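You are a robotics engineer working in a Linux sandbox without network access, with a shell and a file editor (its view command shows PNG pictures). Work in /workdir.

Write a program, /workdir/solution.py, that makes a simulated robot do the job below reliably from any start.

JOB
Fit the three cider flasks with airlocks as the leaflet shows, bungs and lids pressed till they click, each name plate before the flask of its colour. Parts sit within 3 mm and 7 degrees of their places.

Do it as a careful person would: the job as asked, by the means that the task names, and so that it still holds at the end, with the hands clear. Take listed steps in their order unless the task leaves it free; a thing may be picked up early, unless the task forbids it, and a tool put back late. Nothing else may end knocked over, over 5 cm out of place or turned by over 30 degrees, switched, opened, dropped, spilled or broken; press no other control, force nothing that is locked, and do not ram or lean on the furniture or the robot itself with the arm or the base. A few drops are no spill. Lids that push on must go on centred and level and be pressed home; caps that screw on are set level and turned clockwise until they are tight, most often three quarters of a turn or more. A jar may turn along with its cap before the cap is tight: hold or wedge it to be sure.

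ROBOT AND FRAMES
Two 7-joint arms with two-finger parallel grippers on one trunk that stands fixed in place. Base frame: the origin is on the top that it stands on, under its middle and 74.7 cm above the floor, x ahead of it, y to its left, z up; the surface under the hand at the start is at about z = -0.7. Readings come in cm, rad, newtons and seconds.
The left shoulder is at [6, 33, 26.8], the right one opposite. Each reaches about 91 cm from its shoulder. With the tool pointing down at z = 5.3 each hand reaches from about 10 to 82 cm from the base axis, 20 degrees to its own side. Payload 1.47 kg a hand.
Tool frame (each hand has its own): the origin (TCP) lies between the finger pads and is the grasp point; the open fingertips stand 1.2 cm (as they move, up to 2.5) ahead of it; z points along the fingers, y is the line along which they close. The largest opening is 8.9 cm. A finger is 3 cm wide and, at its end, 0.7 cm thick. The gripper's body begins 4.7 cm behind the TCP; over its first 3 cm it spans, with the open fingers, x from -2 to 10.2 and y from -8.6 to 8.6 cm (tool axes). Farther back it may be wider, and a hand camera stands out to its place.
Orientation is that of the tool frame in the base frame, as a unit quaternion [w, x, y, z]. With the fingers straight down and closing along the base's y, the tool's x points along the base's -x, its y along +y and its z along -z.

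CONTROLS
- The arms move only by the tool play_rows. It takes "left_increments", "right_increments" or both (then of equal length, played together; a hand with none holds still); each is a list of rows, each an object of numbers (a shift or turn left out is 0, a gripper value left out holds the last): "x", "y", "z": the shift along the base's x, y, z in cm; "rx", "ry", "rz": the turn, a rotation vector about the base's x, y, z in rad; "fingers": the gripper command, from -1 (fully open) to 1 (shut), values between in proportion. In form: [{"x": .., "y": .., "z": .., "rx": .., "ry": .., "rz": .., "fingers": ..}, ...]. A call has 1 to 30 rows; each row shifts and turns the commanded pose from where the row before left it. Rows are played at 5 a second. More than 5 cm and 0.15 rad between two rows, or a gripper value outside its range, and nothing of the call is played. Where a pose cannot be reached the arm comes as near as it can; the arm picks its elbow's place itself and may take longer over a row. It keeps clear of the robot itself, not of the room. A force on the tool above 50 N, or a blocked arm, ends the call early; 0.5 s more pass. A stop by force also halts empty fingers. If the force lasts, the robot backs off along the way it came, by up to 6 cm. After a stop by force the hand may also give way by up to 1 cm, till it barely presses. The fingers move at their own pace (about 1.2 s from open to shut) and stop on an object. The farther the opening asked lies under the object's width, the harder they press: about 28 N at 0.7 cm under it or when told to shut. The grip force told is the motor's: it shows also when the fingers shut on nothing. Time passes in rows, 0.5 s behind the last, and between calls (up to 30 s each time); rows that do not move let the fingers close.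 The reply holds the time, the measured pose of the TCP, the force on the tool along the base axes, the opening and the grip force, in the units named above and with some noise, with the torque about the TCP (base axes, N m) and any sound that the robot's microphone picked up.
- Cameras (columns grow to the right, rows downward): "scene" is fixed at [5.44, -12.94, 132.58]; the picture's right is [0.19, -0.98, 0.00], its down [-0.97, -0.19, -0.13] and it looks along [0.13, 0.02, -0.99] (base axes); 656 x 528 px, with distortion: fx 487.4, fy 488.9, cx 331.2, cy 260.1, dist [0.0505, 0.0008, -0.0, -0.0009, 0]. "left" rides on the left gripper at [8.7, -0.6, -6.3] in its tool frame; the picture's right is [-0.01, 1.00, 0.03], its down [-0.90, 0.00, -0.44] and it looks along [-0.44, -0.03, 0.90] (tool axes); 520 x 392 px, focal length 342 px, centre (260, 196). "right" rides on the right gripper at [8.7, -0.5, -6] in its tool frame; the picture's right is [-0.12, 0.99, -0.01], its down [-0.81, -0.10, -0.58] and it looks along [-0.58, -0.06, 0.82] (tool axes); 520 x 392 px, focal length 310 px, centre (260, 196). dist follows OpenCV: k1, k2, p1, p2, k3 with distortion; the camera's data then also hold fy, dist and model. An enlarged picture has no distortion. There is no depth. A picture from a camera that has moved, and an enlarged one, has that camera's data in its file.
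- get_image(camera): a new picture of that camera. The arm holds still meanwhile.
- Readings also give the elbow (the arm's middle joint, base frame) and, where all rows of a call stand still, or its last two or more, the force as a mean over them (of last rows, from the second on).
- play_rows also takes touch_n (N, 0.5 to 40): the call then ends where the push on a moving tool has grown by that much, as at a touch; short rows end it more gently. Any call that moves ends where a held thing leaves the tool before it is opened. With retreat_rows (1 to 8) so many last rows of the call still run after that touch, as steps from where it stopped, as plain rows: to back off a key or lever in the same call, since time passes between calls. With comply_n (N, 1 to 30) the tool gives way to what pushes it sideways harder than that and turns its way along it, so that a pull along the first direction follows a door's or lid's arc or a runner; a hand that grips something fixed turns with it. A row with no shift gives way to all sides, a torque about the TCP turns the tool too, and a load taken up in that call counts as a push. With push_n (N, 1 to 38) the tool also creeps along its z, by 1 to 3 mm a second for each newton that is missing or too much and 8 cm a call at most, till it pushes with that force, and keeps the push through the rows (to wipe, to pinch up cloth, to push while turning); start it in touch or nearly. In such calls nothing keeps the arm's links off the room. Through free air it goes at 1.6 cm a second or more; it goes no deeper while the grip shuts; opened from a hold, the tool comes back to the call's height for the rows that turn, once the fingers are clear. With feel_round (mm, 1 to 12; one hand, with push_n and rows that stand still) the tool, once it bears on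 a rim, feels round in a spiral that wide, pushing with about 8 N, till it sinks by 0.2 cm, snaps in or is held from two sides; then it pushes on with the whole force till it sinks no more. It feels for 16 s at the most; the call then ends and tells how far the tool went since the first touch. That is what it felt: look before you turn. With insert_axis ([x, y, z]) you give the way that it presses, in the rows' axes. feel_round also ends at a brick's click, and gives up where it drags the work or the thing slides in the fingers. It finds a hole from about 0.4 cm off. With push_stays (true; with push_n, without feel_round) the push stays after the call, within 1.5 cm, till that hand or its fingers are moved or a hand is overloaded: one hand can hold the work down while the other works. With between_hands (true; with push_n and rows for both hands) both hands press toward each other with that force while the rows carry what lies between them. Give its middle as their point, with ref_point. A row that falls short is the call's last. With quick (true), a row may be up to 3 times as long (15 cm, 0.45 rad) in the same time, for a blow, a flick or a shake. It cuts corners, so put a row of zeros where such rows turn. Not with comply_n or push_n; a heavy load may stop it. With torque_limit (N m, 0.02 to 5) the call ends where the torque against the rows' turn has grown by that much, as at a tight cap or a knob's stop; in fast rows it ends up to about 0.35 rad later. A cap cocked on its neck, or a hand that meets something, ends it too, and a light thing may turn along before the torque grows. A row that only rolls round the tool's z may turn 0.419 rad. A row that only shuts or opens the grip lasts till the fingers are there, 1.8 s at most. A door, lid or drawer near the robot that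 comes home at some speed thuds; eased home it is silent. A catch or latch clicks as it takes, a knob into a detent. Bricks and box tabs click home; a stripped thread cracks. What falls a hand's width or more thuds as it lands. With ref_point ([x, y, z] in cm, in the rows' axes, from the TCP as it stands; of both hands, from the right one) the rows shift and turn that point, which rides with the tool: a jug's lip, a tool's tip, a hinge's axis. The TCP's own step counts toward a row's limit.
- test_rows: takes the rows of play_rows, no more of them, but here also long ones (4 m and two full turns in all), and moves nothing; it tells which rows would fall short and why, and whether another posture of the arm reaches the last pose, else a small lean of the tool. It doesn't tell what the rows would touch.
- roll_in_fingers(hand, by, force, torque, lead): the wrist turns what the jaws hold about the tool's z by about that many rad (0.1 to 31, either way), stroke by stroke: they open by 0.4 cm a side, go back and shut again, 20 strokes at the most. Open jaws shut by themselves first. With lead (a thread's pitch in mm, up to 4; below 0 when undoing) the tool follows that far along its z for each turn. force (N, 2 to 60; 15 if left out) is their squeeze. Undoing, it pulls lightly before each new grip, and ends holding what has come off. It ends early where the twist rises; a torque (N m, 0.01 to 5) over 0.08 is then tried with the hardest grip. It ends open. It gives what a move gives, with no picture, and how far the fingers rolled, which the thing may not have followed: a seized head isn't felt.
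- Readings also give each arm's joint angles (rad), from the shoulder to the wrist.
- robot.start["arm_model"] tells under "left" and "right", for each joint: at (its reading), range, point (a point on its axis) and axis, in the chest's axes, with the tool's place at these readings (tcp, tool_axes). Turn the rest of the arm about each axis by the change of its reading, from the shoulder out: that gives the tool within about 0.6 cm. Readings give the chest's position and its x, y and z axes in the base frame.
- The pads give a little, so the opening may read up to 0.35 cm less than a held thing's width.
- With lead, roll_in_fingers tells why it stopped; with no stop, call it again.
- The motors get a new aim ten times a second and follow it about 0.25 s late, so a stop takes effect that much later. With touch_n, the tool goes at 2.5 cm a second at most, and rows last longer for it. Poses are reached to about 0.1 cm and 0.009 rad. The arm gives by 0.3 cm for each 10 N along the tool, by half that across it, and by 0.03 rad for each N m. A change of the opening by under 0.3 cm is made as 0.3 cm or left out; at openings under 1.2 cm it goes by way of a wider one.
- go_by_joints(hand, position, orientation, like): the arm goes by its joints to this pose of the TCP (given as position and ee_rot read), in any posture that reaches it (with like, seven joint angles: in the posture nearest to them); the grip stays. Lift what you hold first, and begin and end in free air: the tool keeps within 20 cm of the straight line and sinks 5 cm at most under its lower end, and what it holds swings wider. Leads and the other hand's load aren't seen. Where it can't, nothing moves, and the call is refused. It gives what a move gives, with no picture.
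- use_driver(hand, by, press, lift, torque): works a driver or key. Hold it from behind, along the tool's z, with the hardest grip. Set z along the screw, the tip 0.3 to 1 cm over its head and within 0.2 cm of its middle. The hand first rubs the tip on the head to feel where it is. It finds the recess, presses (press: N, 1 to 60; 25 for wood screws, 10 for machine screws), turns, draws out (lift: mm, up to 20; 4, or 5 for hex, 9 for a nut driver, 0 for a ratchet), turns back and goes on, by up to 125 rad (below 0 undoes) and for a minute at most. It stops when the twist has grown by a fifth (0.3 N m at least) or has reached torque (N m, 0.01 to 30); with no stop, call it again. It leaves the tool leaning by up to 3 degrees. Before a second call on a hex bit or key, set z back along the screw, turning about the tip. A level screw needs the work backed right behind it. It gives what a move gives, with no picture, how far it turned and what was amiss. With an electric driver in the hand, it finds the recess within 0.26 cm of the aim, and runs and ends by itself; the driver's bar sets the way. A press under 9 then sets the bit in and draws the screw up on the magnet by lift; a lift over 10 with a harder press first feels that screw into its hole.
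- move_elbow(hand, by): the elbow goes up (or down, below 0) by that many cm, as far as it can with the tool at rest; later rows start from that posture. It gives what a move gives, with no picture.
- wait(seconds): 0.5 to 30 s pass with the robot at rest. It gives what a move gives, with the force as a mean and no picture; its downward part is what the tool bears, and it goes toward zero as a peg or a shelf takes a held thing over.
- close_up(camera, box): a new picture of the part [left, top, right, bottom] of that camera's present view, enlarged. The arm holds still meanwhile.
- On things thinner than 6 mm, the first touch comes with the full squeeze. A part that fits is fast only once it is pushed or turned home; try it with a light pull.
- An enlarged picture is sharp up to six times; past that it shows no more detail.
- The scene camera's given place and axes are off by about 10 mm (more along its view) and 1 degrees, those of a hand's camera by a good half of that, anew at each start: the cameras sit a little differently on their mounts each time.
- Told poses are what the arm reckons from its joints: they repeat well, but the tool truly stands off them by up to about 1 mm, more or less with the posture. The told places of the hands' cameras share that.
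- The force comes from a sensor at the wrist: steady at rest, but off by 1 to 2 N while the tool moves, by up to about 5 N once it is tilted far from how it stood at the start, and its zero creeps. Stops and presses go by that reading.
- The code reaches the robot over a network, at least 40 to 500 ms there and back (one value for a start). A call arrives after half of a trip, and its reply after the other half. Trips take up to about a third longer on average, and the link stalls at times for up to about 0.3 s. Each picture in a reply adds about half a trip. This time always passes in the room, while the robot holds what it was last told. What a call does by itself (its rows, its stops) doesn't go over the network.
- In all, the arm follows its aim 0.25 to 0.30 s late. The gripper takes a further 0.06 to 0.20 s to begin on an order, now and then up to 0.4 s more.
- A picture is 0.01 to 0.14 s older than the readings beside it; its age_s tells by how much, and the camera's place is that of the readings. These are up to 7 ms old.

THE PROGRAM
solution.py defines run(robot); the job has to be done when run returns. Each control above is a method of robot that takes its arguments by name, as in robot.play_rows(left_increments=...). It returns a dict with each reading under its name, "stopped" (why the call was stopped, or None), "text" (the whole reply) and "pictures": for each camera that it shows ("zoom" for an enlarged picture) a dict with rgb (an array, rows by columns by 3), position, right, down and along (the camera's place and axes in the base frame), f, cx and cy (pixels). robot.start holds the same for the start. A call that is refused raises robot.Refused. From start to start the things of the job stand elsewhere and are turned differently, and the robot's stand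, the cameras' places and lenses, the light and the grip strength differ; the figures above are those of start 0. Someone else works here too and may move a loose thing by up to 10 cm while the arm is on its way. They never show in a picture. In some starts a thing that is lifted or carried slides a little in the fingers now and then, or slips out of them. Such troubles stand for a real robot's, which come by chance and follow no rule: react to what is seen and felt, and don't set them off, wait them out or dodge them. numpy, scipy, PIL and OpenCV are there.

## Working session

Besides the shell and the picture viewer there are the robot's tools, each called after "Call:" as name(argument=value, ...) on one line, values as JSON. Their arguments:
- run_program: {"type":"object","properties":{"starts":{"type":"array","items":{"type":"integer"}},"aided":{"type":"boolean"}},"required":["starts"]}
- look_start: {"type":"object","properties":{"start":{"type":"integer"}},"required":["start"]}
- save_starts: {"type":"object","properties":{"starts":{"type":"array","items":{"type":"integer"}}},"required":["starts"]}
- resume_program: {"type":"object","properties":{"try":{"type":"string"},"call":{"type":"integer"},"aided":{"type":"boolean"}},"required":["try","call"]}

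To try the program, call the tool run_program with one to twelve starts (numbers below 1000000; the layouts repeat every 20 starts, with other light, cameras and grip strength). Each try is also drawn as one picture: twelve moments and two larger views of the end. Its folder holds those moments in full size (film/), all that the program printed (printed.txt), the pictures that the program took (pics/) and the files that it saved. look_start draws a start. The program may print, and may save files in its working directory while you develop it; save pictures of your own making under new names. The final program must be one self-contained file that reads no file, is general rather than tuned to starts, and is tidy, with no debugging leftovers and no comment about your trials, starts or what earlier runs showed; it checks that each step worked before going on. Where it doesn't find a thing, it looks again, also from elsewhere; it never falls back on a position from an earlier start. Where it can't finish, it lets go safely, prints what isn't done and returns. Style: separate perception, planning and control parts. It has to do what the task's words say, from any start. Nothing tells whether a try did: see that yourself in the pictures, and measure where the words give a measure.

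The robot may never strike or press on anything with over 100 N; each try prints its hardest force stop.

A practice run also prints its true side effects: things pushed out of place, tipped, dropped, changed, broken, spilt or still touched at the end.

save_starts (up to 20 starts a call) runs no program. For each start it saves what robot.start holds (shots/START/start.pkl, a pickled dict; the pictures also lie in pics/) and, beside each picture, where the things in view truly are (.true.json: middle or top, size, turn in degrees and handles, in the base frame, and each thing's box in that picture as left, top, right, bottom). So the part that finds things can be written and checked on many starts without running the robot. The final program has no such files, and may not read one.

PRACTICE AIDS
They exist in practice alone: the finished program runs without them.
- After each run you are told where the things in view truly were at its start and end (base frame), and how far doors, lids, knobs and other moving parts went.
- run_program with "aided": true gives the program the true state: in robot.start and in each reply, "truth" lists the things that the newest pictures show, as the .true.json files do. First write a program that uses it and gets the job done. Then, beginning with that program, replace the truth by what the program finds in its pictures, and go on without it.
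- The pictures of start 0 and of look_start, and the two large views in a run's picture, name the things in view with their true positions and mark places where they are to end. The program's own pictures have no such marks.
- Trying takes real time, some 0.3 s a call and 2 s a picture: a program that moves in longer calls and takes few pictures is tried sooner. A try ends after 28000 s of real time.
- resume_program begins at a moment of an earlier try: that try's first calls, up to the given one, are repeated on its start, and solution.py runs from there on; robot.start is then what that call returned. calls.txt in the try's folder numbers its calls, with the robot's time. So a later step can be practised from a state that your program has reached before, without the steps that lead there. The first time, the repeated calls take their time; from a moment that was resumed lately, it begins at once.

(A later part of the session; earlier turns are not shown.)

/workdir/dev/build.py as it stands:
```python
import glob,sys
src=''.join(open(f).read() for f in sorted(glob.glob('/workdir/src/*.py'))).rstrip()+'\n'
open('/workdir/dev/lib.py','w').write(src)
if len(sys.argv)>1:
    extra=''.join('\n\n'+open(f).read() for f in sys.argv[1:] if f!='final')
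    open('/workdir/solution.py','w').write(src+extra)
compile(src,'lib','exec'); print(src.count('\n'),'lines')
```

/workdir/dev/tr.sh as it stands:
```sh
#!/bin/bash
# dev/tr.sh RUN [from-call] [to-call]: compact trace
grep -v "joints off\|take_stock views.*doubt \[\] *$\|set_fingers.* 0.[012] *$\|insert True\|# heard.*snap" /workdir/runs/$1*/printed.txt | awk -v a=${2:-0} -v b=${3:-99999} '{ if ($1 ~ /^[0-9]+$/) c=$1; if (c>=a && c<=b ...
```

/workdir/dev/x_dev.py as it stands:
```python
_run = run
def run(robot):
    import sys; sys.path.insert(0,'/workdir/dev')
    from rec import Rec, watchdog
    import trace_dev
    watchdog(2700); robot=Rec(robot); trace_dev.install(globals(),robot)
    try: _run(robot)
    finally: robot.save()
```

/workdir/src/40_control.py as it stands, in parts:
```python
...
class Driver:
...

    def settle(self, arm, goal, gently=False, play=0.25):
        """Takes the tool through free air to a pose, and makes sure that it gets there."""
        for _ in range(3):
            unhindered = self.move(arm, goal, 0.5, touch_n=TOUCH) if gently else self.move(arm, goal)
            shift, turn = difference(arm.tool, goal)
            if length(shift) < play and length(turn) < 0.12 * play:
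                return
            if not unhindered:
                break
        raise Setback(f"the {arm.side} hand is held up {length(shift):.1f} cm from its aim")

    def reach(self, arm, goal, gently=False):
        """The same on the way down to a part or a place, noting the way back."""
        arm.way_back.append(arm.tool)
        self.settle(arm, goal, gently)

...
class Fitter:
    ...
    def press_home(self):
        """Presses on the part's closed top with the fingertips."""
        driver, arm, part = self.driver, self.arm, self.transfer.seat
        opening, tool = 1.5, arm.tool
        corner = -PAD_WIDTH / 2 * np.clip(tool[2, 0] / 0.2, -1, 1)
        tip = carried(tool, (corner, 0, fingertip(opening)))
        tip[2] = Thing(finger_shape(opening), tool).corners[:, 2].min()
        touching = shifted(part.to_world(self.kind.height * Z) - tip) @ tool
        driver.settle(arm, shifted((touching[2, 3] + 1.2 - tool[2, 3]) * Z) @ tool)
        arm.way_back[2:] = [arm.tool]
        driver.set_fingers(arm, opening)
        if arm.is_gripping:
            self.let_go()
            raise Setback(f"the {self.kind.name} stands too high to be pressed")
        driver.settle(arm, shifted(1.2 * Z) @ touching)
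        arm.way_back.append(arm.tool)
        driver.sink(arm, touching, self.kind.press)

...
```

```bash
cd /workdir; cat src/20_perception.py src/25_finding.py
```

```text
# ======================================================================================
# Perception: pictures, and fitting the edges of a model to them
# ======================================================================================

EDGE_CONTRAST = 0.08  # the relative change of colour at which an edge counts half
EDGE_NOISE = 1.5  # px
MODEL_ERROR = 0.06


def ramp(values, zero, one):
    return np.clip((values - zero) / (one - zero), 0, 1)


def sampled(image, pixels):
    """An image's values at a two-dimensional array of pixel positions."""
    return cv2.remap(image, pixels.astype(np.float32), None, cv2.INTER_LINEAR, borderMode=cv2.BORDER_REPLICATE)


def tints_of(rgb):
    """Redness, yellowness and brightness on a logarithmic scale, along the last axis."""
    red, green, blue = np.moveaxis(np.log(rgb + np.float32(8)), -1, 0)
    return np.stack([red - green, green - blue, (red + green + blue) / 3], axis=-1)


class View:
    """A picture from a hand's camera, with the robot as it stood at that moment."""

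    def __init__(self, picture, arm, robot_spheres):
        self.rgb = np.asarray(picture["rgb"], np.float32)
        self.size = self.rgb.shape[1::-1]
        self.focal, self.centre = picture["f"], np.array([picture["cx"], picture["cy"]]) - 0.5
        self.arm, self.told_pose = arm, camera_pose(picture)
        self.tool = self.told_pose @ inverse(arm.mount)
        self.fingers = Thing(finger_shape(arm.opening), self.tool)
        self.robot_distance = np.full(self.rgb.shape[:2], np.inf, np.float32)
        self.chances = {}  # by kind of part, how likely each pixel is to show one
        distances = length(robot_spheres[:, :3] - self.eye) - robot_spheres[:, 3]
        for index in np.argsort(-distances):
            *centre, radius = robot_spheres[index]
            self.paint(self.robot_distance, centre + (radius + 1.4) * BALL, distances[index])

    @property
    def pose(self):
        return self.told_pose @ self.arm.mount_error

    @property
    def eye(self):
        return self.pose[:3, 3]

    @property
    def rays(self):
        pixels = np.stack(np.meshgrid(*map(np.arange, self.size)), axis=-1)
        return (pixels - self.centre) / self.focal @ self.pose[:3, :2].T + self.pose[:3, 2]

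    def zoom(self, thing):
        """How many pixels a centimetre of a thing spans."""
        return self.focal / length(thing.middle - self.eye)

    def project(self, points):
        pose = self.pose
        local = (points - pose[:3, 3]) @ pose[:3, :3]
        return self.centre + self.focal * local[..., :2] / np.maximum(local[..., 2:], 0.5)

    def paint(self, image, corners, value):
        if ((corners - self.eye) @ self.pose[:3, 2]).max() > 2:
            cv2.fillConvexPoly(image, cv2.convexHull(np.int32(self.project(corners) * 8)), value, shift=3)

    def silhouette(self, things, grown=0):
        mask = np.zeros(self.rgb.shape[:2], np.uint8)
        for thing in things:
            for solid in thing.shape.solids:
                self.paint(mask, thing.to_world(solid.corners), 1)
        return cv2.dilate(mask, np.ones((2 * grown + 1,) * 2, np.uint8)) > 0

    def uncovered(self, things):
        """The pixels that show neither the robot nor any of the things."""
        return np.isinf(self.robot_distance) & ~self.silhouette([self.fingers], 6) & ~self.silhouette(things, 2)

    def shows(self, points, screens=()):
        """Whether each point is in the picture, and behind neither an arm nor one of the screens."""
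        eye, pixels = self.eye, self.project(points)
        shown = np.all((pixels > 3) & (pixels < np.subtract(self.size, 4)), axis=1)
        columns, rows = pixels[shown].round().astype(int).T
        shown[shown] = self.robot_distance[rows, columns] > length(points[shown] - eye)
        rays = unit(points - eye)
        for screen in screens:
            near = shown & (length(np.cross(rays, screen.middle - eye)) < screen.radius + 0.2)
            if near.any():
                shown[near] = ~screen.hides(eye, points[near], 0.1)
        return shown

    @property
    def tints(self):
        return tints_of(cv2.GaussianBlur(self.rgb, (0, 0), 0.8))

    def seen_from_above(self, image, frame, cells, pitch):
        """An image of this view laid out on a grid in the xy plane of a frame; rows run along y."""
        lens = np.array([[self.focal, 0, self.centre[0]], [0, self.focal, self.centre[1]], [0, 0, 1]])
        to_pixels = lens @ (inverse(self.pose) @ frame)[:3, [0, 1, 3]] * (pitch, pitch, 1)
        return cv2.warpPerspective(np.float32(image), to_pixels, cells, flags=cv2.INTER_LINEAR | cv2.WARP_INVERSE_MAP)


BALL = unit(np.array([step for step in itertools.product((-1, 0, 1), repeat=3) if any(step)], float))


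def freedom(shifts=(), turns=(), growth=0.0):
    """The ways in which a thing may be off: rows of shift, turn and growth, each as large as is usual."""
    rows = [[*shift, 0, 0, 0, 0] for shift in shifts] + [[0, 0, 0, *turn, 0] for turn in turns]
    rows = np.array(rows + [[0, 0, 0, 0, 0, 0, growth]])
    return rows[rows.any(axis=1)]


def sliding(shift, turn=0.0, rise=0.0, growth=0.0):
    """The freedom of a thing that stands on something level."""
    return freedom([shift * X, shift * Y, rise * Z], [turn * Z], growth)


def varied(thing, change):
    middle = thing.middle
    pose = shifted(middle + change[:3]) @ turned(change[3:6]) @ shifted(-middle) @ thing.pose
    return replace(thing, pose=pose, scale=thing.scale * np.exp(change[6]))


class Trace:
    """The edges of a thing that a view shows, and the picture's edges across each of them."""

    def __init__(self, thing, view, screens, reach):
        points, tangents = thing.edges(view.eye, 4 / view.zoom(thing))
        screens = [screen for screen in (*screens, view.fingers) if screen.shape is not thing.shape
                   or length(screen.middle - thing.middle) > 0.5 * thing.radius]
        shown = view.shows(points, screens)
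        self.share_shown = shown.sum() / max(len(shown), 1)
        points, tangents = points[shown], tangents[shown]
        pixels = view.project(points)
        along = unit(view.project(points + 0.01 * tangents) - pixels)
        across = along[:, ::-1] * (1, -1)
        rates = np.einsum("nij,nj->ni", view.project(points[:, None] + 0.01 * np.eye(3)) - pixels[:, None], across) / 0.01
        growth = np.einsum("ni,ni->n", points - thing.pose[:3, 3], rates)
        self.thing_rates = np.column_stack([rates, np.cross(points - thing.middle, rates), growth])
        axes = view.pose[:3, :3]
        self.camera_rates = -np.hstack([rates @ axes, np.cross(points - view.eye, rates) @ axes])
        self.strengths = self.offsets = np.zeros((0, 2 * reach + 1), np.float32)
        if len(points):
            self.find_edges(view.rgb, view.chances.get(thing.shape), pixels, along, across, reach)

    def find_edges(self, rgb, chances, pixels, along, across, reach):
        """Edges count less where the thing's colour is on neither side of them."""
        steps = np.arange(-reach - 2, reach + 3)
        lines = pixels[:, None] + steps[:, None] * across[:, None]
        before, on, after = (sampled(rgb, lines + side * along[:, None]) for side in (-1, 0, 1))
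        colours = (before + on + after) / 3
        slopes = length(colours[:, 2:] - colours[:, :-2])
        left, middle, right = slopes[:, :-2], slopes[:, 1:-1], slopes[:, 2:]
        peaks = (middle > left) & (middle >= right)
        contrast = np.maximum(middle - length(after - before)[:, 2:-2], 0) / (length(colours[:, 2:-2]) + 40)
        self.strengths = peaks * contrast / (contrast + EDGE_CONTRAST)
        if chances is not None:
            self.strengths *= ramp(cv2.dilate(sampled(chances, lines), np.ones((1, 7), np.uint8)), -0.2, 0.5)[:, 2:-2]
        self.offsets = steps[2:-2] + peaks * (right - left) / np.maximum(2 * (2 * middle - left - right), 1e-6)

    def matches(self, width, change=np.zeros(7)):
        """For each sample, the offset and the merit of the best edge within about width px of where a change puts it."""
        expected = (self.thing_rates @ change)[:, None]
        merits = self.strengths * np.exp(-0.5 * ((self.offsets - expected) / width) ** 2)
        best = np.arange(len(merits)), merits.argmax(axis=1)
        return self.offsets[best], merits[best]


def best_change(thing, views, screens, free, finest):
    """The change of a thing that puts most of its edges on edges of the pictures."""
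    zoom = max(view.zoom(thing) for view in views)
    sway = zoom * (length(free[:, :3]) + 0.6 * thing.radius * length(free[:, 3:])).max()
    reach = int(np.clip(3 * sway, 5, 90))
    traces = [Trace(thing, view, screens, reach) for view in views]
    strengths = np.vstack([trace.strengths for trace in traces])
    if len(strengths) < 8:
        return np.zeros(7)
    rates = np.float32(np.vstack([trace.thing_rates for trace in traces]) @ free.T)
    stride = 1 + len(rates) // 300
    strengths, rates = np.pad(strengths[::stride], ((0, 0), (1, 1))), rates[::stride]
    chance, count = np.random.default_rng(0), 20 * len(free) ** 2
    guesses, spread = np.zeros((1, len(free))), 1.3
    for _ in range(5):
        fresh = np.resize(guesses, (count, len(free))) + spread * chance.normal(size=(count, len(free)))
        guesses, spread = np.vstack([guesses, fresh]), spread * 0.5
        width = max(finest, 0.4 * sway * spread)
        evidence = cv2.dilate(strengths, np.ones((1, 2 * int(0.7 * width) + 1), np.uint8))
        evidence = cv2.GaussianBlur(evidence, (2 * int(2 * width) + 1, 1), 0.7 * width)
        evidence[:, [0, -1]] = 0
        columns = np.clip(np.float32(guesses) @ rates.T + reach + 1.5, 0, 2 * reach + 2).astype(np.int32)
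        scores = evidence[np.arange(len(rates)), columns].mean(axis=1) * (1 - 0.01 * length(guesses) ** 2)
        guesses = guesses[np.argsort(-scores)[:count // 16]]
    return guesses[0] @ free


def settle(thing, views, screens, free, widths=(2.5, 1.5, 1.2)):
    """Draws a thing that is nearly right onto the edges of the pictures, by least squares."""
    for width in widths:
        traces = [Trace(thing, view, screens, int(3 * width)) for view in views]
        offsets, merits = np.hstack([trace.matches(width) for trace in traces])
        rates = np.vstack([trace.thing_rates for trace in traces]) @ free.T
        weighted = rates.T * merits / EDGE_NOISE ** 2
        thing = varied(thing, np.linalg.solve(weighted @ rates + np.eye(len(free)), weighted @ offsets) @ free)
    return thing


def model_blur(thing, views):
    """How many pixels the edges may be off because the model is not exact."""
    return max([1.0] + [view.zoom(thing) * MODEL_ERROR for view in views])


def fit(thing, views, screens, free, blur=1.0):
    """Searches for a thing within its freedom; with more blur, the views may disagree more."""
    blur *= model_blur(thing, views)
    rough = varied(thing, best_change(thing, views, screens, free, blur))
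    return settle(rough, views, screens, free, np.multiply((2.5, 1.5, 1.2), blur))


def support(thing, views, screens, blur=1.0):
    """How well the pictures show the thing's edges where it is thought to be, from 0 to 1."""
    width = 1.2 * blur * model_blur(thing, views)
    merits = np.concatenate([Trace(thing, view, screens, int(3 * width)).matches(width)[1] for view in views])
    return merits.sum() / (len(merits) + 10)


def best_fit(guesses, views, screens, free, blur=1.0):
    """The guess that can be fitted to the views best, and its support."""
    def rated(things):
        return max(((thing, support(thing, views, screens, blur)) for thing in things), key=lambda pair: pair[1])

    best, _ = rated([fit(guess, views, screens, free, blur) for guess in guesses])
    return rated([best, fit(best, views, screens, 0.5 * free, blur)])


def share_shown(thing, views, screens):
    """How many whole sights of a thing the views add up to."""
    return sum(Trace(thing, view, screens, 1).share_shown for view in views)


def calibrate(landmark, views, screens, rise=0.4):
    """Corrects the cameras' mounts so that all views agree on a standing landmark, and returns it.

    Its height may be off by about rise.
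    """
    arms = list({view.arm: None for view in views})
    usual, free = np.array([0.5, 0.5, 0.5, 0.01, 0.01, 0.01]), sliding(1.2, 0.05, rise, 0.04)
    for leeway, width in ((1.2, 3), (0.8, 3), (0.5, 2), (0, 4), (0, 2), (0, 1.5), (0, 1.2)):
        errors = [np.concatenate(difference(np.eye(4), arm.mount_error)) / usual for arm in arms]
        pull = -np.concatenate([*errors, np.zeros(len(free))])
        normal = np.eye(len(pull))
        for view in views:
            loose = sliding(leeway, 0.02 * leeway, leeway)
            change = best_change(landmark, [view], screens, loose, 2.0) if leeway else np.zeros(7)
            trace = Trace(landmark, view, screens, int(3 * width + 40 * leeway))
            offsets, merits = trace.matches(width, change)
            rates = np.hstack([trace.camera_rates * usual, trace.thing_rates @ free.T])
            columns = np.r_[6 * arms.index(view.arm) + np.arange(6), -len(free):0]
            weighted = rates.T * merits / EDGE_NOISE ** 2
            normal[np.ix_(columns, columns)] += weighted @ rates
            pull[columns] += weighted @ offsets
        steps = np.linalg.solve(normal, pull)
        for arm, step in zip(arms, steps[:-len(free)].reshape(-1, 6) * usual):
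            arm.mount_error = arm.mount_error @ shifted(step[:3]) @ turned(step[3:])
        landmark = varied(landmark, steps[-len(free):] @ free)
    return landmark


# ======================================================================================
# Perception: finding the things on the table
# ======================================================================================

MAP_CORNER = np.array([-40.0, -120.0, 0.0])
MAP_SIZE = np.array([170, 240])


@dataclass
class World:
    """What is known of the bench and the things on it."""

    rack: Thing = None
    fixtures: list = field(default_factory=list)
    loose: list = field(default_factory=list)
    fitted: dict = field(default_factory=dict)  # by kind and flask
    losses: list = field(default_factory=list)  # places where something has gone missing

    @property
    def table(self):
        return self.rack.pose[2, 3] if self.rack else -0.5

    def over_bench(self, points):
        """Whether each point is over the bench and clear of its borders."""
        return np.all(np.abs(carried(inverse(self.rack.pose), points) - BENCH.middle)[..., :2] < BENCH.solids[0].half[:2] - 3, axis=-1)

    def bench_grid(self, pitch):
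        """Points on the bench, clear of its borders."""
        (left, front, _), (right, back, _) = BENCH.corners.min(axis=0) + 4, BENCH.corners.max(axis=0) - 4
        x, y = np.meshgrid(np.arange(left, right + 1, pitch), np.arange(front, back + 1, pitch))
        return carried(self.rack.pose, np.stack([x, y, 0 * x], axis=-1))

    def floor_at(self, spot):
        """The height of the bench at a spot, or that of the low thing which stands there."""
        heights = self.table + np.arange(0, 6, 0.1)
        column = spot * (1, 1, 0) + np.outer(heights + 0.05, Z)
        room = np.min([thing.distance(column) for thing in [self.rack, *self.parts(BLOCK, REST)]], axis=0)
        return heights[np.argmax(room > 0)]

    def things(self, but=()):
        known = [self.rack, *self.fixtures, *self.loose, *self.fitted.values()]
        return [thing for thing in known if thing and thing not in but]

    def screens(self):
        """The things that can hide something on the bench."""
        return [thing for thing in self.things() if thing.shape is not WALL]

    def parts(self, *kinds):
        return [thing for thing in self.loose if thing.shape in kinds]

    def missing(self, shape):
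        """How many things of a shape have yet to be found."""
        return (len(FLASK_XS) if shape in AIRLOCK else 1) - sum(thing.shape is shape for thing in self.things())

    def without(self, thing):
        return replace(self, loose=[other for other in self.loose if other is not thing])

    def admit(self, things):
        """Takes in things, in their order, as long as any of their shape are missing."""
        for thing in things:
            if self.missing(thing.shape) and thing not in self.loose:
                self.loose.append(thing)

    def lose(self, thing):
        self.loose = self.without(thing).loose
        self.losses.append(np.append(thing.middle[:2], self.table + 2))

    def seat(self, kind, flask):
        """A part of a kind as it is to end up at a flask."""
        return replace(self.rack, shape=kind,
                       pose=self.rack.pose @ shifted(self.rack.scale * np.array([FLASK_XS[flask], *kind.seat])))


def mean_of_views(layers, weights):
    """A weighted mean that fades where no view has any weight."""
    return sum(layer * weight for layer, weight in zip(layers, weights)) / (sum(weights) + np.float32(1))


def peaks_of(scores, count, apart):
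    """Rows and columns of the highest cells that have no higher one near them."""
    tops = np.argwhere((scores >= cv2.dilate(scores, np.ones((apart, apart), np.uint8))) & (scores > 0))
    return tops[np.argsort(-scores[tuple(tops.T)])[:count]]


def edge_map(views, masks, height):
    """The edges that the views agree on at a height, as the cosine and sine of twice their direction."""
    frame, fine, layers, weights = shifted(MAP_CORNER + (-0.25, -0.25, height)), tuple(2 * MAP_SIZE), [], []
    for view, mask in zip(views, masks):
        plan = view.seen_from_above(cv2.GaussianBlur(view.rgb, (0, 0), 1.0), frame, fine, 0.5)
        dx, dy = (cv2.Sobel(plan, -1, *order) / (4 * length(plan) + 160)[..., None] for order in ((1, 0), (0, 1)))
        doubled = np.stack([(dy * dy - dx * dx).sum(axis=2), -2 * (dx * dy).sum(axis=2)], axis=-1)
        doubled /= (length(doubled) + (2 * EDGE_CONTRAST) ** 2)[..., None]
        weight = cv2.erode(view.seen_from_above(mask, frame, fine, 0.5), np.ones((5, 5), np.uint8))
        layers.append(cv2.resize(doubled, tuple(MAP_SIZE), interpolation=cv2.INTER_AREA))
        weights.append(cv2.resize(weight, tuple(MAP_SIZE), interpolation=cv2.INTER_AREA)[..., None])
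    edges = mean_of_views(layers, weights)
    return cv2.GaussianBlur(edges, (0, 0), 0.9) - cv2.GaussianBlur(edges, (0, 0), 3.0)


def outline_matches(model, views, masks, headings=full_circle(72), count=80):
    """Copies of a thing that stands at the origin, put where its level edges agree best with the views."""
    points, tangents = model.edges(model.middle + (0, -20, 300))
    level = np.abs(tangents[:, 2]) < 0.1
    edges = np.hstack([points, tangents])[level]
    tiers = np.round(edges[:, 2] / 1.2)
    maps = {tier: edge_map(views, masks, edges[tiers == tier, 2].mean()) for tier in np.unique(tiers)}
    half, spins, scores = int(length(points[:, :2]).max()) + 2, turned(Z, headings), []
    for spin in spins:
        x, y, _, dx, dy, _ = carried_edges(spin, edges).T
        cells = np.round([y, x]).astype(int) + half
        scores.append(np.zeros(MAP_SIZE[::-1], np.float32))
        for (tier, agreed), (channel, wanted) in itertools.product(maps.items(), enumerate([dx * dx - dy * dy, 2 * dx * dy])):
            kernel = np.zeros((2 * half + 1,) * 2, np.float32)
            np.add.at(kernel, tuple(cells), wanted * (tiers == tier))
            scores[-1] += cv2.filter2D(agreed[..., channel], -1, kernel, borderType=cv2.BORDER_CONSTANT)
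    best_spins = np.argmax(scores, axis=0)
    return [replace(model, pose=shifted(MAP_CORNER + (column, row, 0)) @ spins[best_spins[row, column]] @ model.pose)
            for row, column in peaks_of(np.max(scores, axis=0), count, 7)]


def find_rack(views, arms, screens):
    """The rack, with the cameras calibrated on it, or None. Its bench is the top that the arms stand on."""
    for arm in arms:
        arm.mount_error = np.eye(4)
    feet = np.array([arm.shoulder * (1, 1, 0) for arm in arms])
    masks = [view.uncovered(screens) for view in views]
    guesses = [guess for guess in outline_matches(resting(RACK, 1.0, np.eye(4), -0.5), views, masks)
               if Thing(BENCH, guess.pose).distance(feet).max() < 1.5]
    if not guesses:
        return None
    rack, _ = best_fit(guesses[:8], views, screens, sliding(1.2, 0.05, 0.3, 0.04), 2.5)
    rack = calibrate(rack, views, screens)
    return rack if support(rack, views, screens) > 0.5 and share_shown(rack, views, screens) > 0.8 else None


def match_plates(views, world):
    """For each flask, the name plate that has the colour of its band; None if the views leave doubt."""
    rack, normals, tints = world.rack, level_direction(full_circle(36)), []
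    for x in FLASK_XS:
        band = rack.to_world((FLASK_WIDTH / 2 + 0.15) * normals + (x, FLASK_Y, LABEL_HEIGHT))
        colours = []
        for view in views:
            facing = np.sum(unit(view.eye - band) @ rack.pose[:3, :3] * normals, axis=1)
            shown = view.shows(band, [*world.screens(), view.fingers]) & (facing > 0.25)
            colours += list(sampled(view.rgb, view.project(band)[None])[0, shown])
        if len(colours) < 5:
            return None
        tints.append(np.median(tints_of(np.array(colours)), axis=0)[:2])
    misfits = {plates: np.sum(np.subtract(tints, [plate.tint[:2] for plate in plates]) ** 2)
               for plates in itertools.permutations(PLATES)}
    best, second, *_ = sorted(misfits, key=misfits.get)
    return best if misfits[second] - misfits[best] > 0.2 else None


def least_seen(views, world, wanted, tried, hints):
    """A list with the middle of a large part of the bench that the views show less often than wanted, if any.

    Places near the hints come first.
    """
    grid = world.bench_grid(2.0) + Z
    cells = grid.reshape(-1, 3)
    sights = sum(view.shows(cells, [*world.screens(), view.fingers]) * ramp(length(cells - view.eye), 110, 75)
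                 for view in views)
    need = ramp(sights + np.zeros(len(cells)), wanted, 0) ** 2
    need *= np.min([thing.distance(cells) - 1.5 for thing in world.things()]
                   + [length(cells - spot) - 8 for spot in tried], axis=0) > 0
    scores = need * cv2.GaussianBlur(need.reshape(grid.shape[:2]), (0, 0), 6).ravel()
    scores *= (scores > 0.04 / wanted) * (1 + sum(10 * ramp(length(cells - hint), 45, 10) for hint in hints))
    return [cells[scores.argmax()]] if scores.any() else []


def is_upright(part):
    return part.pose[2, 2] > 0.8


def turned_over(part, turn):
    """A part turned about its middle, by a rotation given in its own frame."""
    middle = part.scale * part.shape.middle
    return replace(part, pose=part.pose @ shifted(middle) @ turn @ shifted(-middle))


def resting(shape, scale, attitude, floor, spot=(0, 0)):
    """A thing that lies in an attitude on a floor of some height, with its middle over a spot."""
    thing = Thing(shape, attitude, scale)
    x, y = spot[:2] - thing.middle[:2]
    return replace(thing, pose=shifted((x, y, floor - thing.corners[:, 2].min())) @ attitude)
```

```bash
cd /workdir; sed -i 's/def settle(self, arm/def arrive(self, arm/; s/self\.settle(/self.arrive(/; s/driver\.settle(/driver.arrive(/' src/40_control.py; grep -n "arrive" src/40_control.py; python dev/build.py dev/x_dev.py
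```

```text
69:    def arrive(self, arm, goal, gently=False, play=0.25):
83:        self.arrive(arm, goal, gently)
88:            self.arrive(arm, goal, play=0.8)
416:        driver.arrive(arm, shifted((touching[2, 3] + 1.2 - tool[2, 3]) * Z) @ tool)
422:        driver.arrive(arm, shifted(1.2 * Z) @ touching)
2356 lines
```

Call:
run_program(starts=[104,106,107], aided=true)

```text
start 104: the program ran to its end; ended at 909 s after 440 calls; force stops 0; side effects: none; picture: runs/025_start104/film.png
truly, at the start (base frame, cm): airlock cup middle [47.2, -5.6, 3.4], turned 6.0 degrees; airlock bell middle [44.7, 19.4, 1.3], turned 87.0 degrees; airlock cup middle [47.6, 2.6, 3.4], turned -165.0 degrees; airlock cup middle [15.3, 3.6, 3.4], turned 36.0 degrees; airlock bell middle [20.5, 13.1, 1.3], turned 114.0 degrees; rubber bung middle [48.4, -16.2, 1.0], turned -119.0 degrees; airlock lid middle [46.9, -22.3, 0.7], turned -31.0 degrees; rubber bung middle [49.8, -47.7, 1.0], turned 174.0 degrees; airlock lid middle [34.8, 23.7, 0.7], turned -149.0 degrees; rubber bung middle [52.1, -64.2, 1.0], turned -92.0 degrees; airlock lid middle [54.8, -25.3, 0.7], turned 96.0 degrees; airlock rest middle [31.3, 8.3, 0.9], turned -76.0 degrees
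truly, at the end (base frame, cm): airlock cup middle [37.0, -41.0, 20.3], turned -34.0 degrees; airlock bell middle [37.0, -41.0, 22.7], turned 15.0 degrees; red name plate middle [25.8, -16.0, 2.3], turned 93.0 degrees; airlock cup middle [35.7, -15.6, 20.3], turned 169.0 degrees; yellow name plate middle [26.4, -28.7, 2.3], turned -87.0 degrees; airlock cup middle [36.4, -28.2, 20.3], turned -37.0 degrees; airlock bell middle [36.3, -28.1, 22.7], turned 59.0 degrees; green name plate middle [27.1, -41.4, 2.3], turned 93.0 degrees; rubber bung middle [36.3, -28.3, 17.5], turned -132.0 degrees; airlock lid middle [35.7, -15.6, 24.3], turned -14.0 degrees; rubber bung middle [35.7, -15.6, 17.5], turned -133.0 degrees; airlock lid middle [36.4, -28.2, 24.3], turned 153.0 degrees; rubber bung middle [37.0, -41.0, 17.5], turned -72.0 degrees; airlock lid middle [37.0, -41.0, 24.3], turned 63.0 degrees
.1   0.79 -0.    1.46  0.    0.88  1.62] q[ 0.15 -0.59  0.    2.46  0.    1.27  1.68] 
 369  774 set_fingers 5.66 -> 5.70 0.1 
 372  781 follow_up lid@[34.88 23.59  0.65]/0 err[ 0.08 -0.11 -0.05]/0 share 1.00 like 0.45 losses [] 
 374  786 follow_up lid@[34.91 23.56  0.65]/0 err[ 0.11 -0.14 -0.05]/0 share 1.00 like 0.35 losses [] 
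 377  793 set_fingers 2.86 -> 4.48 27.9 
 384  804 find_held moved [ 0.05 -0.    0.05] 0.2deg err[ 0.04 -0.15 -0.08]/0 
 384  804 rack_offset [-0.08  0.08  0.09] 
 386  810 sink 4.0 -> 0.26 side [ 0.06 -0.04] clicks 3 
 386  810 insert True clicks 3 
  # heard 387 snap
 387  812 sink 28.0 -> -0.14 side [ 0.03 -0.11] clicks 4 
 388  814 set_fingers 5.15 -> 5.12 0.1 
 391  818 next_transfer ======== right lid@[ 46.9  -22.1    0.65]/0 w4.4 tilt 15->15 seat True q[ 0.26  0.35 -0.    2.16  0.    0.89 -0.  ] q[ 0.47 -0.22  0.06  2.12  0.    1.5  -0.05] 
 392  821 set_fingers 5.66 -> 5.63 0.1 
 395  827 follow_up lid@[ 46.91 -22.31   0.65]/0 err[ 0.01 -0.01 -0.05]/0 share 1.00 like 0.43 losses [] 
 397  832 follow_up lid@[ 46.92 -22.29   0.65]/0 err[ 0.02  0.01 -0.05]/0 share 1.00 like 0.28 losses [] 
 400  838 set_fingers 2.86 -> 4.29 27.6 
 407  848 find_held moved [0.01 0.03 0.01] 0.1deg err[ 0.09 -0.02 -0.03]/0 
 407  848 rack_offset [-0.09 -0.03  0.06] 
 409  853 sink 4.0 -> 0.26 side [0.07 0.04] clicks 4 
 409  853 insert True clicks 4 
  # heard 410 snap
 410  855 sink 28.0 -> -0.09 side [-0.06 -0.02] clicks 5 
 411  857 set_fingers 5.06 -> 5.06 0.1 
 414  861 next_transfer ======== right lid@[ 54.75 -25.27   0.65]/0 w4.4 tilt 0->0 seat True q[ 0.16  0.39 -0.    2.15  0.    0.6  -0.1 ] q[-0.25 -0.54  0.    2.43  0.    1.25 -0.04] 
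 415  862 set_fingers 5.66 -> 5.63 0.1 
 418  868 follow_up lid@[ 54.88 -25.32   0.65]/0 err[ 0.08 -0.02 -0.05]/0 share 1.00 like 0.46 losses [] 
 420  874 follow_up lid@[ 54.9  -25.3    0.65]/0 err[ 0.1   0.   -0.05]/0 share 1.00 like 0.33 losses [] 
 423  879 set_fingers 2.86 -> 4.16 28.2 
 430  891 find_held moved [0.13 0.03 0.13] 0.3deg err[ 0.04 -0.09 -0.17]/0 
 430  891 rack_offset [-0.09 -0.06  0.06] 
 432  893 find_held moved [-0.  0. -0.] 0.2deg err[ 0.01  0.   -0.15]/0 
 432  893 rack_offset [-0.12 -0.06  0.05] 
 434  898 sink 4.0 -> 0.21 side [-0.02 -0.07] clicks 5 
 434  898 insert True clicks 5 
  # heard 435 snap
 435  900 sink 28.0 -> -0.10 side [-0.01  0.01] clicks 6 
 436  902 set_fingers 5.06 -> 5.09 0.2 
All three flasks are fitted.
  # calls 440 pics 69 sim 909 robot wall 901 own 89

start 106: the program ran to its end; ended at 701 s after 367 calls; force stops 0; side effects: none; picture: runs/025_start106/film.png
truly, at the start (base frame, cm): airlock cup middle [52.0, 15.4, 3.4], turned 28.0 degrees; airlock bell middle [9.7, -4.5, 1.4], turned 102.0 degrees; red name plate middle [39.0, -57.2, 2.4], turned 87.0 degrees; airlock cup middle [18.2, -16.3, 3.4], turned 9.0 degrees; yellow name plate middle [38.6, -64.5, 2.4], turned -93.0 degrees; airlock cup middle [42.9, 3.8, 3.4], turned 71.0 degrees; airlock bell middle [32.5, 26.9, 1.4], turned 178.0 degrees; green name plate middle [38.2, -71.8, 2.4], turned -93.0 degrees; rubber bung middle [52.1, -47.4, 1.1], turned -85.0 degrees; airlock lid middle [47.9, -4.5, 0.9], turned -71.0 degrees; rubber bung middle [49.8, -59.6, 1.1], turned 72.0 degrees; airlock lid middle [57.5, -18.3, 0.9], turned -110.0 degrees; rubber bung middle [36.1, 10.3, 1.1], turned -135.0 degrees; airlock lid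 middle [58.1, -64.8, 0.9], turned 150.0 degrees; airlock rest middle [29.2, 10.0, 2.3], turned -83.0 degrees
truly, at the end (base frame, cm): airlock cup middle [38.0, -24.2, 19.0], turned -10.0 degrees; red name plate middle [27.4, -13.7, 2.3], turned -83.0 degrees; airlock cup middle [14.3, -25.9, 1.6], turned -37.0 degrees; airlock bell middle [23.2, -65.4, 1.4], turned -43.0 degrees; yellow name plate middle [28.6, -25.3, 2.3], turned -83.0 degrees; airlock cup middle [36.5, -12.6, 19.0], turned 47.0 degrees; green name plate middle [30.3, -37.0, 2.3], turned 97.0 degrees; rubber bung middle [36.5, -12.6, 16.3], turned -34.0 degrees; airlock lid middle [38.0, -24.2, 22.6], turned -98.0 degrees; rubber bung middle [39.4, -35.8, 16.3], turned 97.0 degrees; airlock lid middle [36.5, -12.6, 22.6], turned -92.0 degrees; rubber bung middle [38.0, -24.2, 16.3], turned -169.0 degrees; airlock lid middle [58.1, -64.8, 0.9], turned 150.0 degrees
] 
 302  600 set_fingers 1.61 -> 2.28 16.9 
 309  610 find_held moved [-0.07  0.03 -0.07] 0.3deg err[ 0.02 -0.18  0.05]/1 
 309  610 rack_offset [ 0.09 -0.05  0.18] 
 312  616 insert True clicks 3 
 313  617 set_fingers 3.01 -> 3.04 0.1 
 316  619 rack_offset [ 0.07 -0.05  0.19] 
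 316  619 find_seated [ 0.01  0.03 -0.  ]/0 err[-0.06 -0.04 -0.03]/0 
 317  621 next_transfer ======== right lid@[47.86 -4.64  0.81]/0 w4.0 tilt 0->0 seat True q[ 0.6   0.42 -0.    2.1   0.    0.62 -0.98] q[ 0.27 -0.49  0.    2.44  0.    1.2  -0.91] 
 318  623 set_fingers 5.33 -> 5.32 0.1 
 321  627 follow_up lid@[48.01 -4.65  0.81]/0 err[ 0.11 -0.15 -0.09]/0 share 1.00 like 0.59 losses [[35.99 10.25  1.7 ] [ 28.02 -25.04   1.7 ]] 
 323  631 follow_up lid@[48.03 -4.63  0.81]/0 err[ 0.13 -0.13 -0.09]/0 share 1.00 like 0.59 losses [[35.99 10.25  1.7 ] [ 28.02 -25.04   1.7 ]] 
 326  636 set_fingers 2.53 -> 3.96 27.3 
 333  645 find_held moved [0.02 0.04 0.02] 0.1deg err[-0.01 -0.15 -0.03]/0 
 333  645 rack_offset [ 0.09 -0.05  0.12] 
 335  649 sink 4.0 -> 0.08 side [ 0.02 -0.  ] clicks 3 
 335  649 insert True clicks 3 
  # heard 336 snap
 336  652 sink 28.0 -> -0.12 side [-0.03  0.04] clicks 4 
 337  653 set_fingers 4.73 -> 4.76 0.0 
 340  656 next_transfer ======== right lid@[ 57.47 -18.49   0.81]/0 w4.0 tilt 0->0 seat True q[ 0.27  0.49 -0.    1.98  0.    0.67 -1.03] q[ 0.59 -0.37  0.    2.34  0.    1.17 -1.11] 
 341  658 set_fingers 5.33 -> 5.36 0.0 
 344  664 follow_up lid@[ 57.51 -18.42   0.81]/0 err[ 0.01 -0.12 -0.09]/0 share 1.00 like 0.53 losses [[35.99 10.25  1.7 ] [ 28.02 -25.04   1.7 ]] 
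 346  668 follow_up lid@[ 57.52 -18.48   0.81]/0 err[ 0.02 -0.18 -0.09]/0 share 1.00 like 0.55 losses [[35.99 10.25  1.7 ] [ 28.02 -25.04   1.7 ]] 
 349  673 set_fingers 2.53 -> 4.16 27.6 
 356  682 find_held moved [-0.03  0.04  0.54] 0.0deg err[ 0.04 -0.1  -0.01]/1 
 356  682 rack_offset [ 0.11 -0.02  0.17] 
 358  684 find_held moved [ 0.   -0.01  0.  ] 0.1deg err[ 0.11 -0.1  -0.03]/1 
 358  684 rack_offset [ 0.11 -0.03  0.16] 
 360  689 sink 4.0 -> 0.07 side [0.05 0.01] clicks 4 
 360  689 insert True clicks 4 
  # heard 361 snap
 361  691 sink 28.0 -> -0.14 side [-0.01  0.06] clicks 5 
 362  692 set_fingers 4.73 -> 4.80 0.1 
  # joints off 367 right [-1.4  -0.1   0.    1.    0.    2.01  0.  ] [-1.26 -0.1  -0.11  1.   -0.02  2.    0.02] None
Not done: the cup of the right flask, the bell of the right flask, the lid of the right flask.
  # calls 367 pics 62 sim 701 robot wall 695 own 86

start 107: the program ran to its end; ended at 729 s after 431 calls; force stops 0; side effects: none; picture: runs/025_start107/film.png
truly, at the start (base frame, cm): airlock cup middle [36.4, 9.9, 2.8], turned 82.0 degrees; airlock bell middle [14.1, 17.3, 0.8], turned 115.0 degrees; red name plate middle [47.6, -50.6, 1.8], turned 87.0 degrees; airlock cup middle [36.0, 15.4, 1.1], turned 71.0 degrees; airlock bell middle [10.2, -1.9, 0.8], turned 173.0 degrees; yellow name plate middle [47.2, -57.8, 1.8], turned 87.0 degrees; airlock cup middle [49.0, -8.2, 2.8], turned 1.0 degrees; airlock bell middle [27.6, -47.7, 0.8], turned 138.0 degrees; green name plate middle [46.9, -65.1, 1.8], turned 87.0 degrees; rubber bung middle [62.2, -17.5, 0.5], turned -67.0 degrees; airlock lid middle [72.4, -36.7, 0.3], turned 100.0 degrees; rubber bung middle [59.1, -6.9, 0.5], turned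 36.0 degrees; airlock lid middle [50.4, 3.5, 0.3], turned -79.0 degrees; rubber bung middle [45.8, 18.0, 0.5], turned 69.0 degrees; airlock lid middle [65.0, -50.8, 0.3], turned -72.0 degrees; airlock rest middle [26.0, 18.4, 0.4], turned -103.0 degrees
truly, at the end (base frame, cm): airlock cup middle [37.5, -9.2, 18.3], turned 63.0 degrees; red name plate middle [28.6, -11.1, 1.7], turned -79.0 degrees; airlock cup middle [39.8, -20.6, 18.3], turned 13.0 degrees; yellow name plate middle [31.7, -22.0, 1.0], turned -78.0 degrees; airlock cup middle [42.2, -32.1, 18.3], turned -32.0 degrees; airlock bell middle [42.2, -32.0, 20.5], turned -180.0 degrees; green name plate middle [33.2, -33.9, 1.7], turned -78.0 degrees; rubber bung middle [42.2, -32.1, 15.7], turned -87.0 degrees; airlock lid middle [37.5, -9.2, 21.9], turned 140.0 degrees; rubber bung middle [37.5, -9.2, 15.7], turned 49.0 degrees; airlock lid middle [39.8, -20.6, 21.9], turned -93.0 degrees; rubber bung middle [39.9, -20.6, 15.7], turned 36.0 degrees; airlock lid middle [42.2, -32.1, 21.9], turned -49.0 degrees
err[-0.03  0.13 -0.06]/0 
 361  622 next_transfer ======== right lid@[50.44  3.28  0.32]/0 w4.0 tilt 0->0 seat True q[0.68 0.61 0.   1.8  0.   0.73 2.25] q[ 0.35 -0.38  0.    2.37  0.    1.15  2.24] 
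 362  624 set_fingers 5.32 -> 5.32 0.1 
 365  628 follow_up lid@[50.47  3.5   0.32]/0 err[0.07 0.   0.02]/0 share 1.00 like 0.51 losses [] 
 367  632 follow_up lid@[50.49  3.41  0.32]/0 err[ 0.09 -0.09  0.02]/0 share 1.00 like 0.43 losses [] 
 370  637 set_fingers 2.52 -> 3.96 28.0 
 377  646 find_held moved [0.09 0.03 0.1 ] 0.1deg err[-0.   -0.02 -0.02]/1 
 377  646 rack_offset [0.08 0.09 0.09] 
 379  650 sink 4.0 -> 0.18 side [-0.    0.03] clicks 3 
 379  650 insert True clicks 3 
  # heard 380 snap
 380  652 sink 28.0 -> -0.12 side [ 0.02 -0.07] clicks 4 
 381  654 set_fingers 4.72 -> 4.76 0.1 
 384  657 next_transfer ======== right lid@[ 72.36 -36.73   0.32]/0 w4.0 tilt 0->0 seat True q[-0.06  0.91  0.    1.27  0.    0.97  2.3 ] q[ 0.65 -0.26  0.    2.27  0.    1.14  2.28] 
 385  658 set_fingers 5.32 -> 5.36 0.0 
 388  663 follow_up lid@[ 72.41 -36.82   0.32]/0 err[ 0.01 -0.12  0.02]/0 share 1.00 like 0.55 losses [] 
 390  668 follow_up lid@[ 72.39 -36.82   0.32]/0 err[-0.01 -0.12  0.02]/0 share 1.00 like 0.49 losses [] 
 393  672 set_fingers 2.52 -> 4.16 28.3 
 400  682 find_held moved [0.05 0.03 0.05] 0.2deg err[ 0.03 -0.06 -0.02]/0 
 400  682 rack_offset [0.03 0.18 0.05] 
 402  686 sink 4.0 -> 0.23 side [ 0.05 -0.01] clicks 4 
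 402  686 insert True clicks 4 
  # heard 403 snap
 403  688 sink 28.0 -> -0.04 side [0.04 0.02] clicks 5 
 404  689 set_fingers 4.78 -> 4.76 0.1 
 407  692 next_transfer ======== right lid@[ 65.04 -50.77   0.32]/0 w4.0 tilt 0->0 seat True q[-0.29  0.74  0.    1.58  0.    0.83  2.33] q[ 0.03 -0.38  0.    2.37  0.    1.15  2.18] 
 408  694 set_fingers 5.32 -> 5.28 0.1 
 411  698 follow_up lid@[ 65.04 -50.89   0.32]/0 err[ 0.04 -0.09  0.02]/0 share 1.00 like 0.53 losses [] 
 413  702 follow_up lid@[ 64.99 -50.91   0.32]/0 err[-0.01 -0.11  0.02]/0 share 1.00 like 0.50 losses [] 
 416  706 set_fingers 2.52 -> 3.92 28.0 
 423  715 find_held moved [0.03 0.04 0.03] 0.2deg err[-0.03 -0.05 -0.02]/0 
 423  715 rack_offset [ 0.1  -0.02  0.1 ] 
 425  719 sink 4.0 -> 0.16 side [ 0.03 -0.04] clicks 5 
 425  719 insert True clicks 5 
  # heard 426 snap
 426  721 sink 28.0 -> -0.08 side [ 0.02 -0.04] clicks 6 
 427  722 set_fingers 4.72 -> 4.72 0.0 
Not done: the name plate of the middle flask.
  # calls 431 pics 69 sim 728 robot wall 765 own 90
```

```bash
cd /workdir; dev/tr.sh 025_start107 30 175 | grep -v "look_at\|set_fingers\|take_stock" | head -70
```

```text
 30 86 calibrate [37.21 -21.16 -0.78] 0.927 0.68 
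 30 86 ==== right yellow@[47.18 -58.02 1.97]/0 w4.5 tilt 0->0 seat True
 34 96 follow_up yellow@[47.21 -57.98 1.97]/0 err[0.01 -0.18 0.17]/0 s0.70 l0.43
 36 100 follow_up yellow@[47.27 -57.92 1.97]/20 err[0.07 -0.12 0.17]/0 s0.68 l0.32
Setback: the yellow does not lie as it was seen.
 38 104 ==== right yellow@[47.27 -57.92 1.97]/20 w4.5 tilt 28->8 seat True
 42 111 follow_up yellow@[47.22 -57.89 1.97]/20 err[0.02 -0.09 0.17]/0 s0.68 l0.41
 44 115 follow_up yellow@[47.37 -57.9 1.97]/20 err[0.17 -0.1 0.17]/0 s0.67 l0.42
 54 131 find_held moved [0.83 -0.24 -0.5] 0.2deg err[-0.67 -0.39 0.47]/20 
 54 131 rack_offset [0.08 0.02 0.] 
 56 132 find_held moved [0.01 -0. 0.01] 0.2deg err[-0.68 -0.39 0.41]/21 
 56 132 rack_offset [0.08 0.03 0.] 
 58 135 sink 4.0 -> 1.40 c0 
 59 136 sink 8.0 -> 1.35 c0 
 # stop 60 stopped in row 10 (right hand): it sank and bears again, or is held from two sides
 61 152 sink 8 -> -0.04 c0 
 65 156 rack_offset [0.11 0.06 0.] 
 65 156 find_seated [0.65 0.37 -0.39]/13 err[-0.18 -0.09 0.43]/90 
Setback: the yellow is not home.
 66 159 ==== right yellow@[31.52 -22.09 1.43]/13 w4.5 tilt 13->15 seat False
 70 166 follow_up yellow@[31.78 -22.03 1.11]/90 err[0.08 -0.03 0.11]/90 s0.82 l0.72
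Setback: the yellow does not lie as it was seen.
 71 169 ==== None 
 71 169 ==== right red@[47.65 -50.55 1.97]/0 w4.5 tilt 0->0 seat True
 75 178 follow_up red@[47.65 -50.6 1.97]/0 err[0.05 -0.1 0.17]/0 s0.70 l0.47
 77 182 follow_up red@[47.48 -50.62 1.97]/7 err[-0.12 -0.12 0.17]/0 s0.67 l0.49
 88 201 find_held moved [0.09 0.03 0.09] 0.2deg err[-0.04 0.06 -0.02]/0 
 88 201 rack_offset [0.07 0.01 0.] 
 90 205 sink 4.0 -> -0.06 c0 
 91 206 sink 8 -> -0.01 c0 
 95 210 rack_offset [0.1 0.02 0.] 
 95 210 find_seated [0.02 0.03 0.]/0 err[-0.03 0.03 0.12]/0 
 96 213 ==== right green@[46.87 -65.17 1.97]/0 w4.5 tilt 0->0 seat True
 100 222 follow_up green@[46.8 -65.19 1.97]/0 err[-0. -0.09 0.17]/0 s0.70 l0.46
 102 226 follow_up green@[46.82 -65.23 1.97]/0 err[0.02 -0.13 0.17]/0 s0.69 l0.43
 112 244 find_held moved [0.09 0.02 0.09] 0.2deg err[0.03 -0.02 -0.]/0 
 112 244 rack_offset [0.06 -0.06 0.] 
 114 247 sink 4.0 -> 0.82 c0 
 115 249 sink 8.0 -> -0.03 c0 
 116 250 sink 8 -> 0.00 c0 
 120 254 rack_offset [0.15 -0.11 0.] 
 120 254 find_seated [-0.06 0.05 0.]/0 err[-0.06 0.14 0.12]/0 
 121 257 ==== None 
 121 257 ==== right bung@[45.8 18. 0.64]/0 w3.8 tilt 0->0 seat True
 125 265 follow_up bung@[45.87 18.03 0.64]/0 err[0.07 0.03 0.14]/0 s1.00 l0.51
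 127 269 follow_up bung@[45.87 17.99 0.64]/0 err[0.07 -0.01 0.14]/0 s1.00 l0.60
 137 285 find_held moved [0.05 0.02 0.05] 0.1deg err[0.01 -0. 0.07]/1 
 137 285 rack_offset [0.11 0.04 -0.05] 
 139 289 sink 4.0 -> 0.17 c0 
 140 291 sink 28.0 -> -0.01 c0 
 145 299 sink 40 -> 0.08 c1 
 145 299 press_home None c1 
 149 303 ==== right bung@[59.13 -6.93 0.64]/0 w3.8 tilt 0->0 seat True
 153 310 follow_up bung@[59.16 -6.96 0.64]/0 err[0.06 -0.06 0.14]/0 s1.00 l0.50
 155 314 follow_up bung@[59.19 -7.02 0.64]/0 err[0.09 -0.12 0.14]/0 s1.00 l0.50
 165 328 find_held moved [0.02 0.04 0.02] 0.2deg err[0.03 -0.03 0.06]/0 
 165 328 rack_offset [0.08 0.17 -0.07] 
 167 331 sink 4.0 -> 1.03 c1 
 168 332 sink 8.0 -> 0.90 c1 
 # stop 169 stopped in row 10 (right hand): it sank and bears again, or is held from two sides
 173 340 ==== right bung@[62.26 -17.57 0.64]/0 w3.8 tilt 0->0 seat True
```

```bash
cd /workdir; dev/tr.sh 025_start106 | grep "====\|Setback\|#\|take_stock" | cut -c1-150
```

```text
 23 45 take_stock views 10 missing [] doubt [] (32s)
 30 93 ==== right yellow@[38.41 -64.78 2.46]/0 w4.5 tilt 0->0 seat True
 54 139 ==== right red@[38.89 -57.34 2.46]/0 w4.5 tilt 0->0 seat True
 # stop 74 stopped in row 10 (right hand): it sank and bears again, or is held from two sides
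 80 184 ==== right green@[38. -72.06 2.46]/0 w4.5 tilt 0->0 seat True
 105 231 ==== right bung@[36.04 10.13 1.12]/0 w3.8 tilt 0->0 seat True
Setback: the bung does not lie as it was seen.
 121 266 take_stock views 2 missing [] doubt [] (5s)
 121 266 ==== left bung@[45.02 14.8 1.12]/0 w3.8 tilt 0->0 seat True
 144 314 ==== right bung@[51.97 -47.51 1.12]/0 w3.8 tilt 0->0 seat True
 175 372 ==== right bung@[49.64 -59.72 1.12]/0 w3.8 tilt 0->0 seat True
 # stop 195 stopped in row 10 (right hand): it sank and bears again, or is held from two sides
 199 415 ==== left cup@[52.12 15.18 3.37]/0 w3.9 tilt 0->0 seat True
 225 461 ==== left cup@[42.68 3.67 3.37]/0 w3.9 tilt 0->0 seat True
 250 503 ==== left cup@[18.1 -16.45 3.37]/0 w3.9 tilt 30->30 seat True
 # heard 263 thud
Setback: the cup has left the fingers.
 269 540 ==== None 
 269 540 ==== None 
 269 540 ==== right bell@[32.48 26.92 1.38]/0 w2.3 tilt 0->0 seat True
 293 583 ==== right bell@[9.62 -4.63 1.38]/0 w2.3 tilt 15->15 seat True
 317 621 ==== right lid@[47.86 -4.64 0.81]/0 w4.0 tilt 0->0 seat True
 340 656 ==== right lid@[57.47 -18.49 0.81]/0 w4.0 tilt 0->0 seat True
 # calls 367 pics 62 sim 701 robot wall 695 own 86
```

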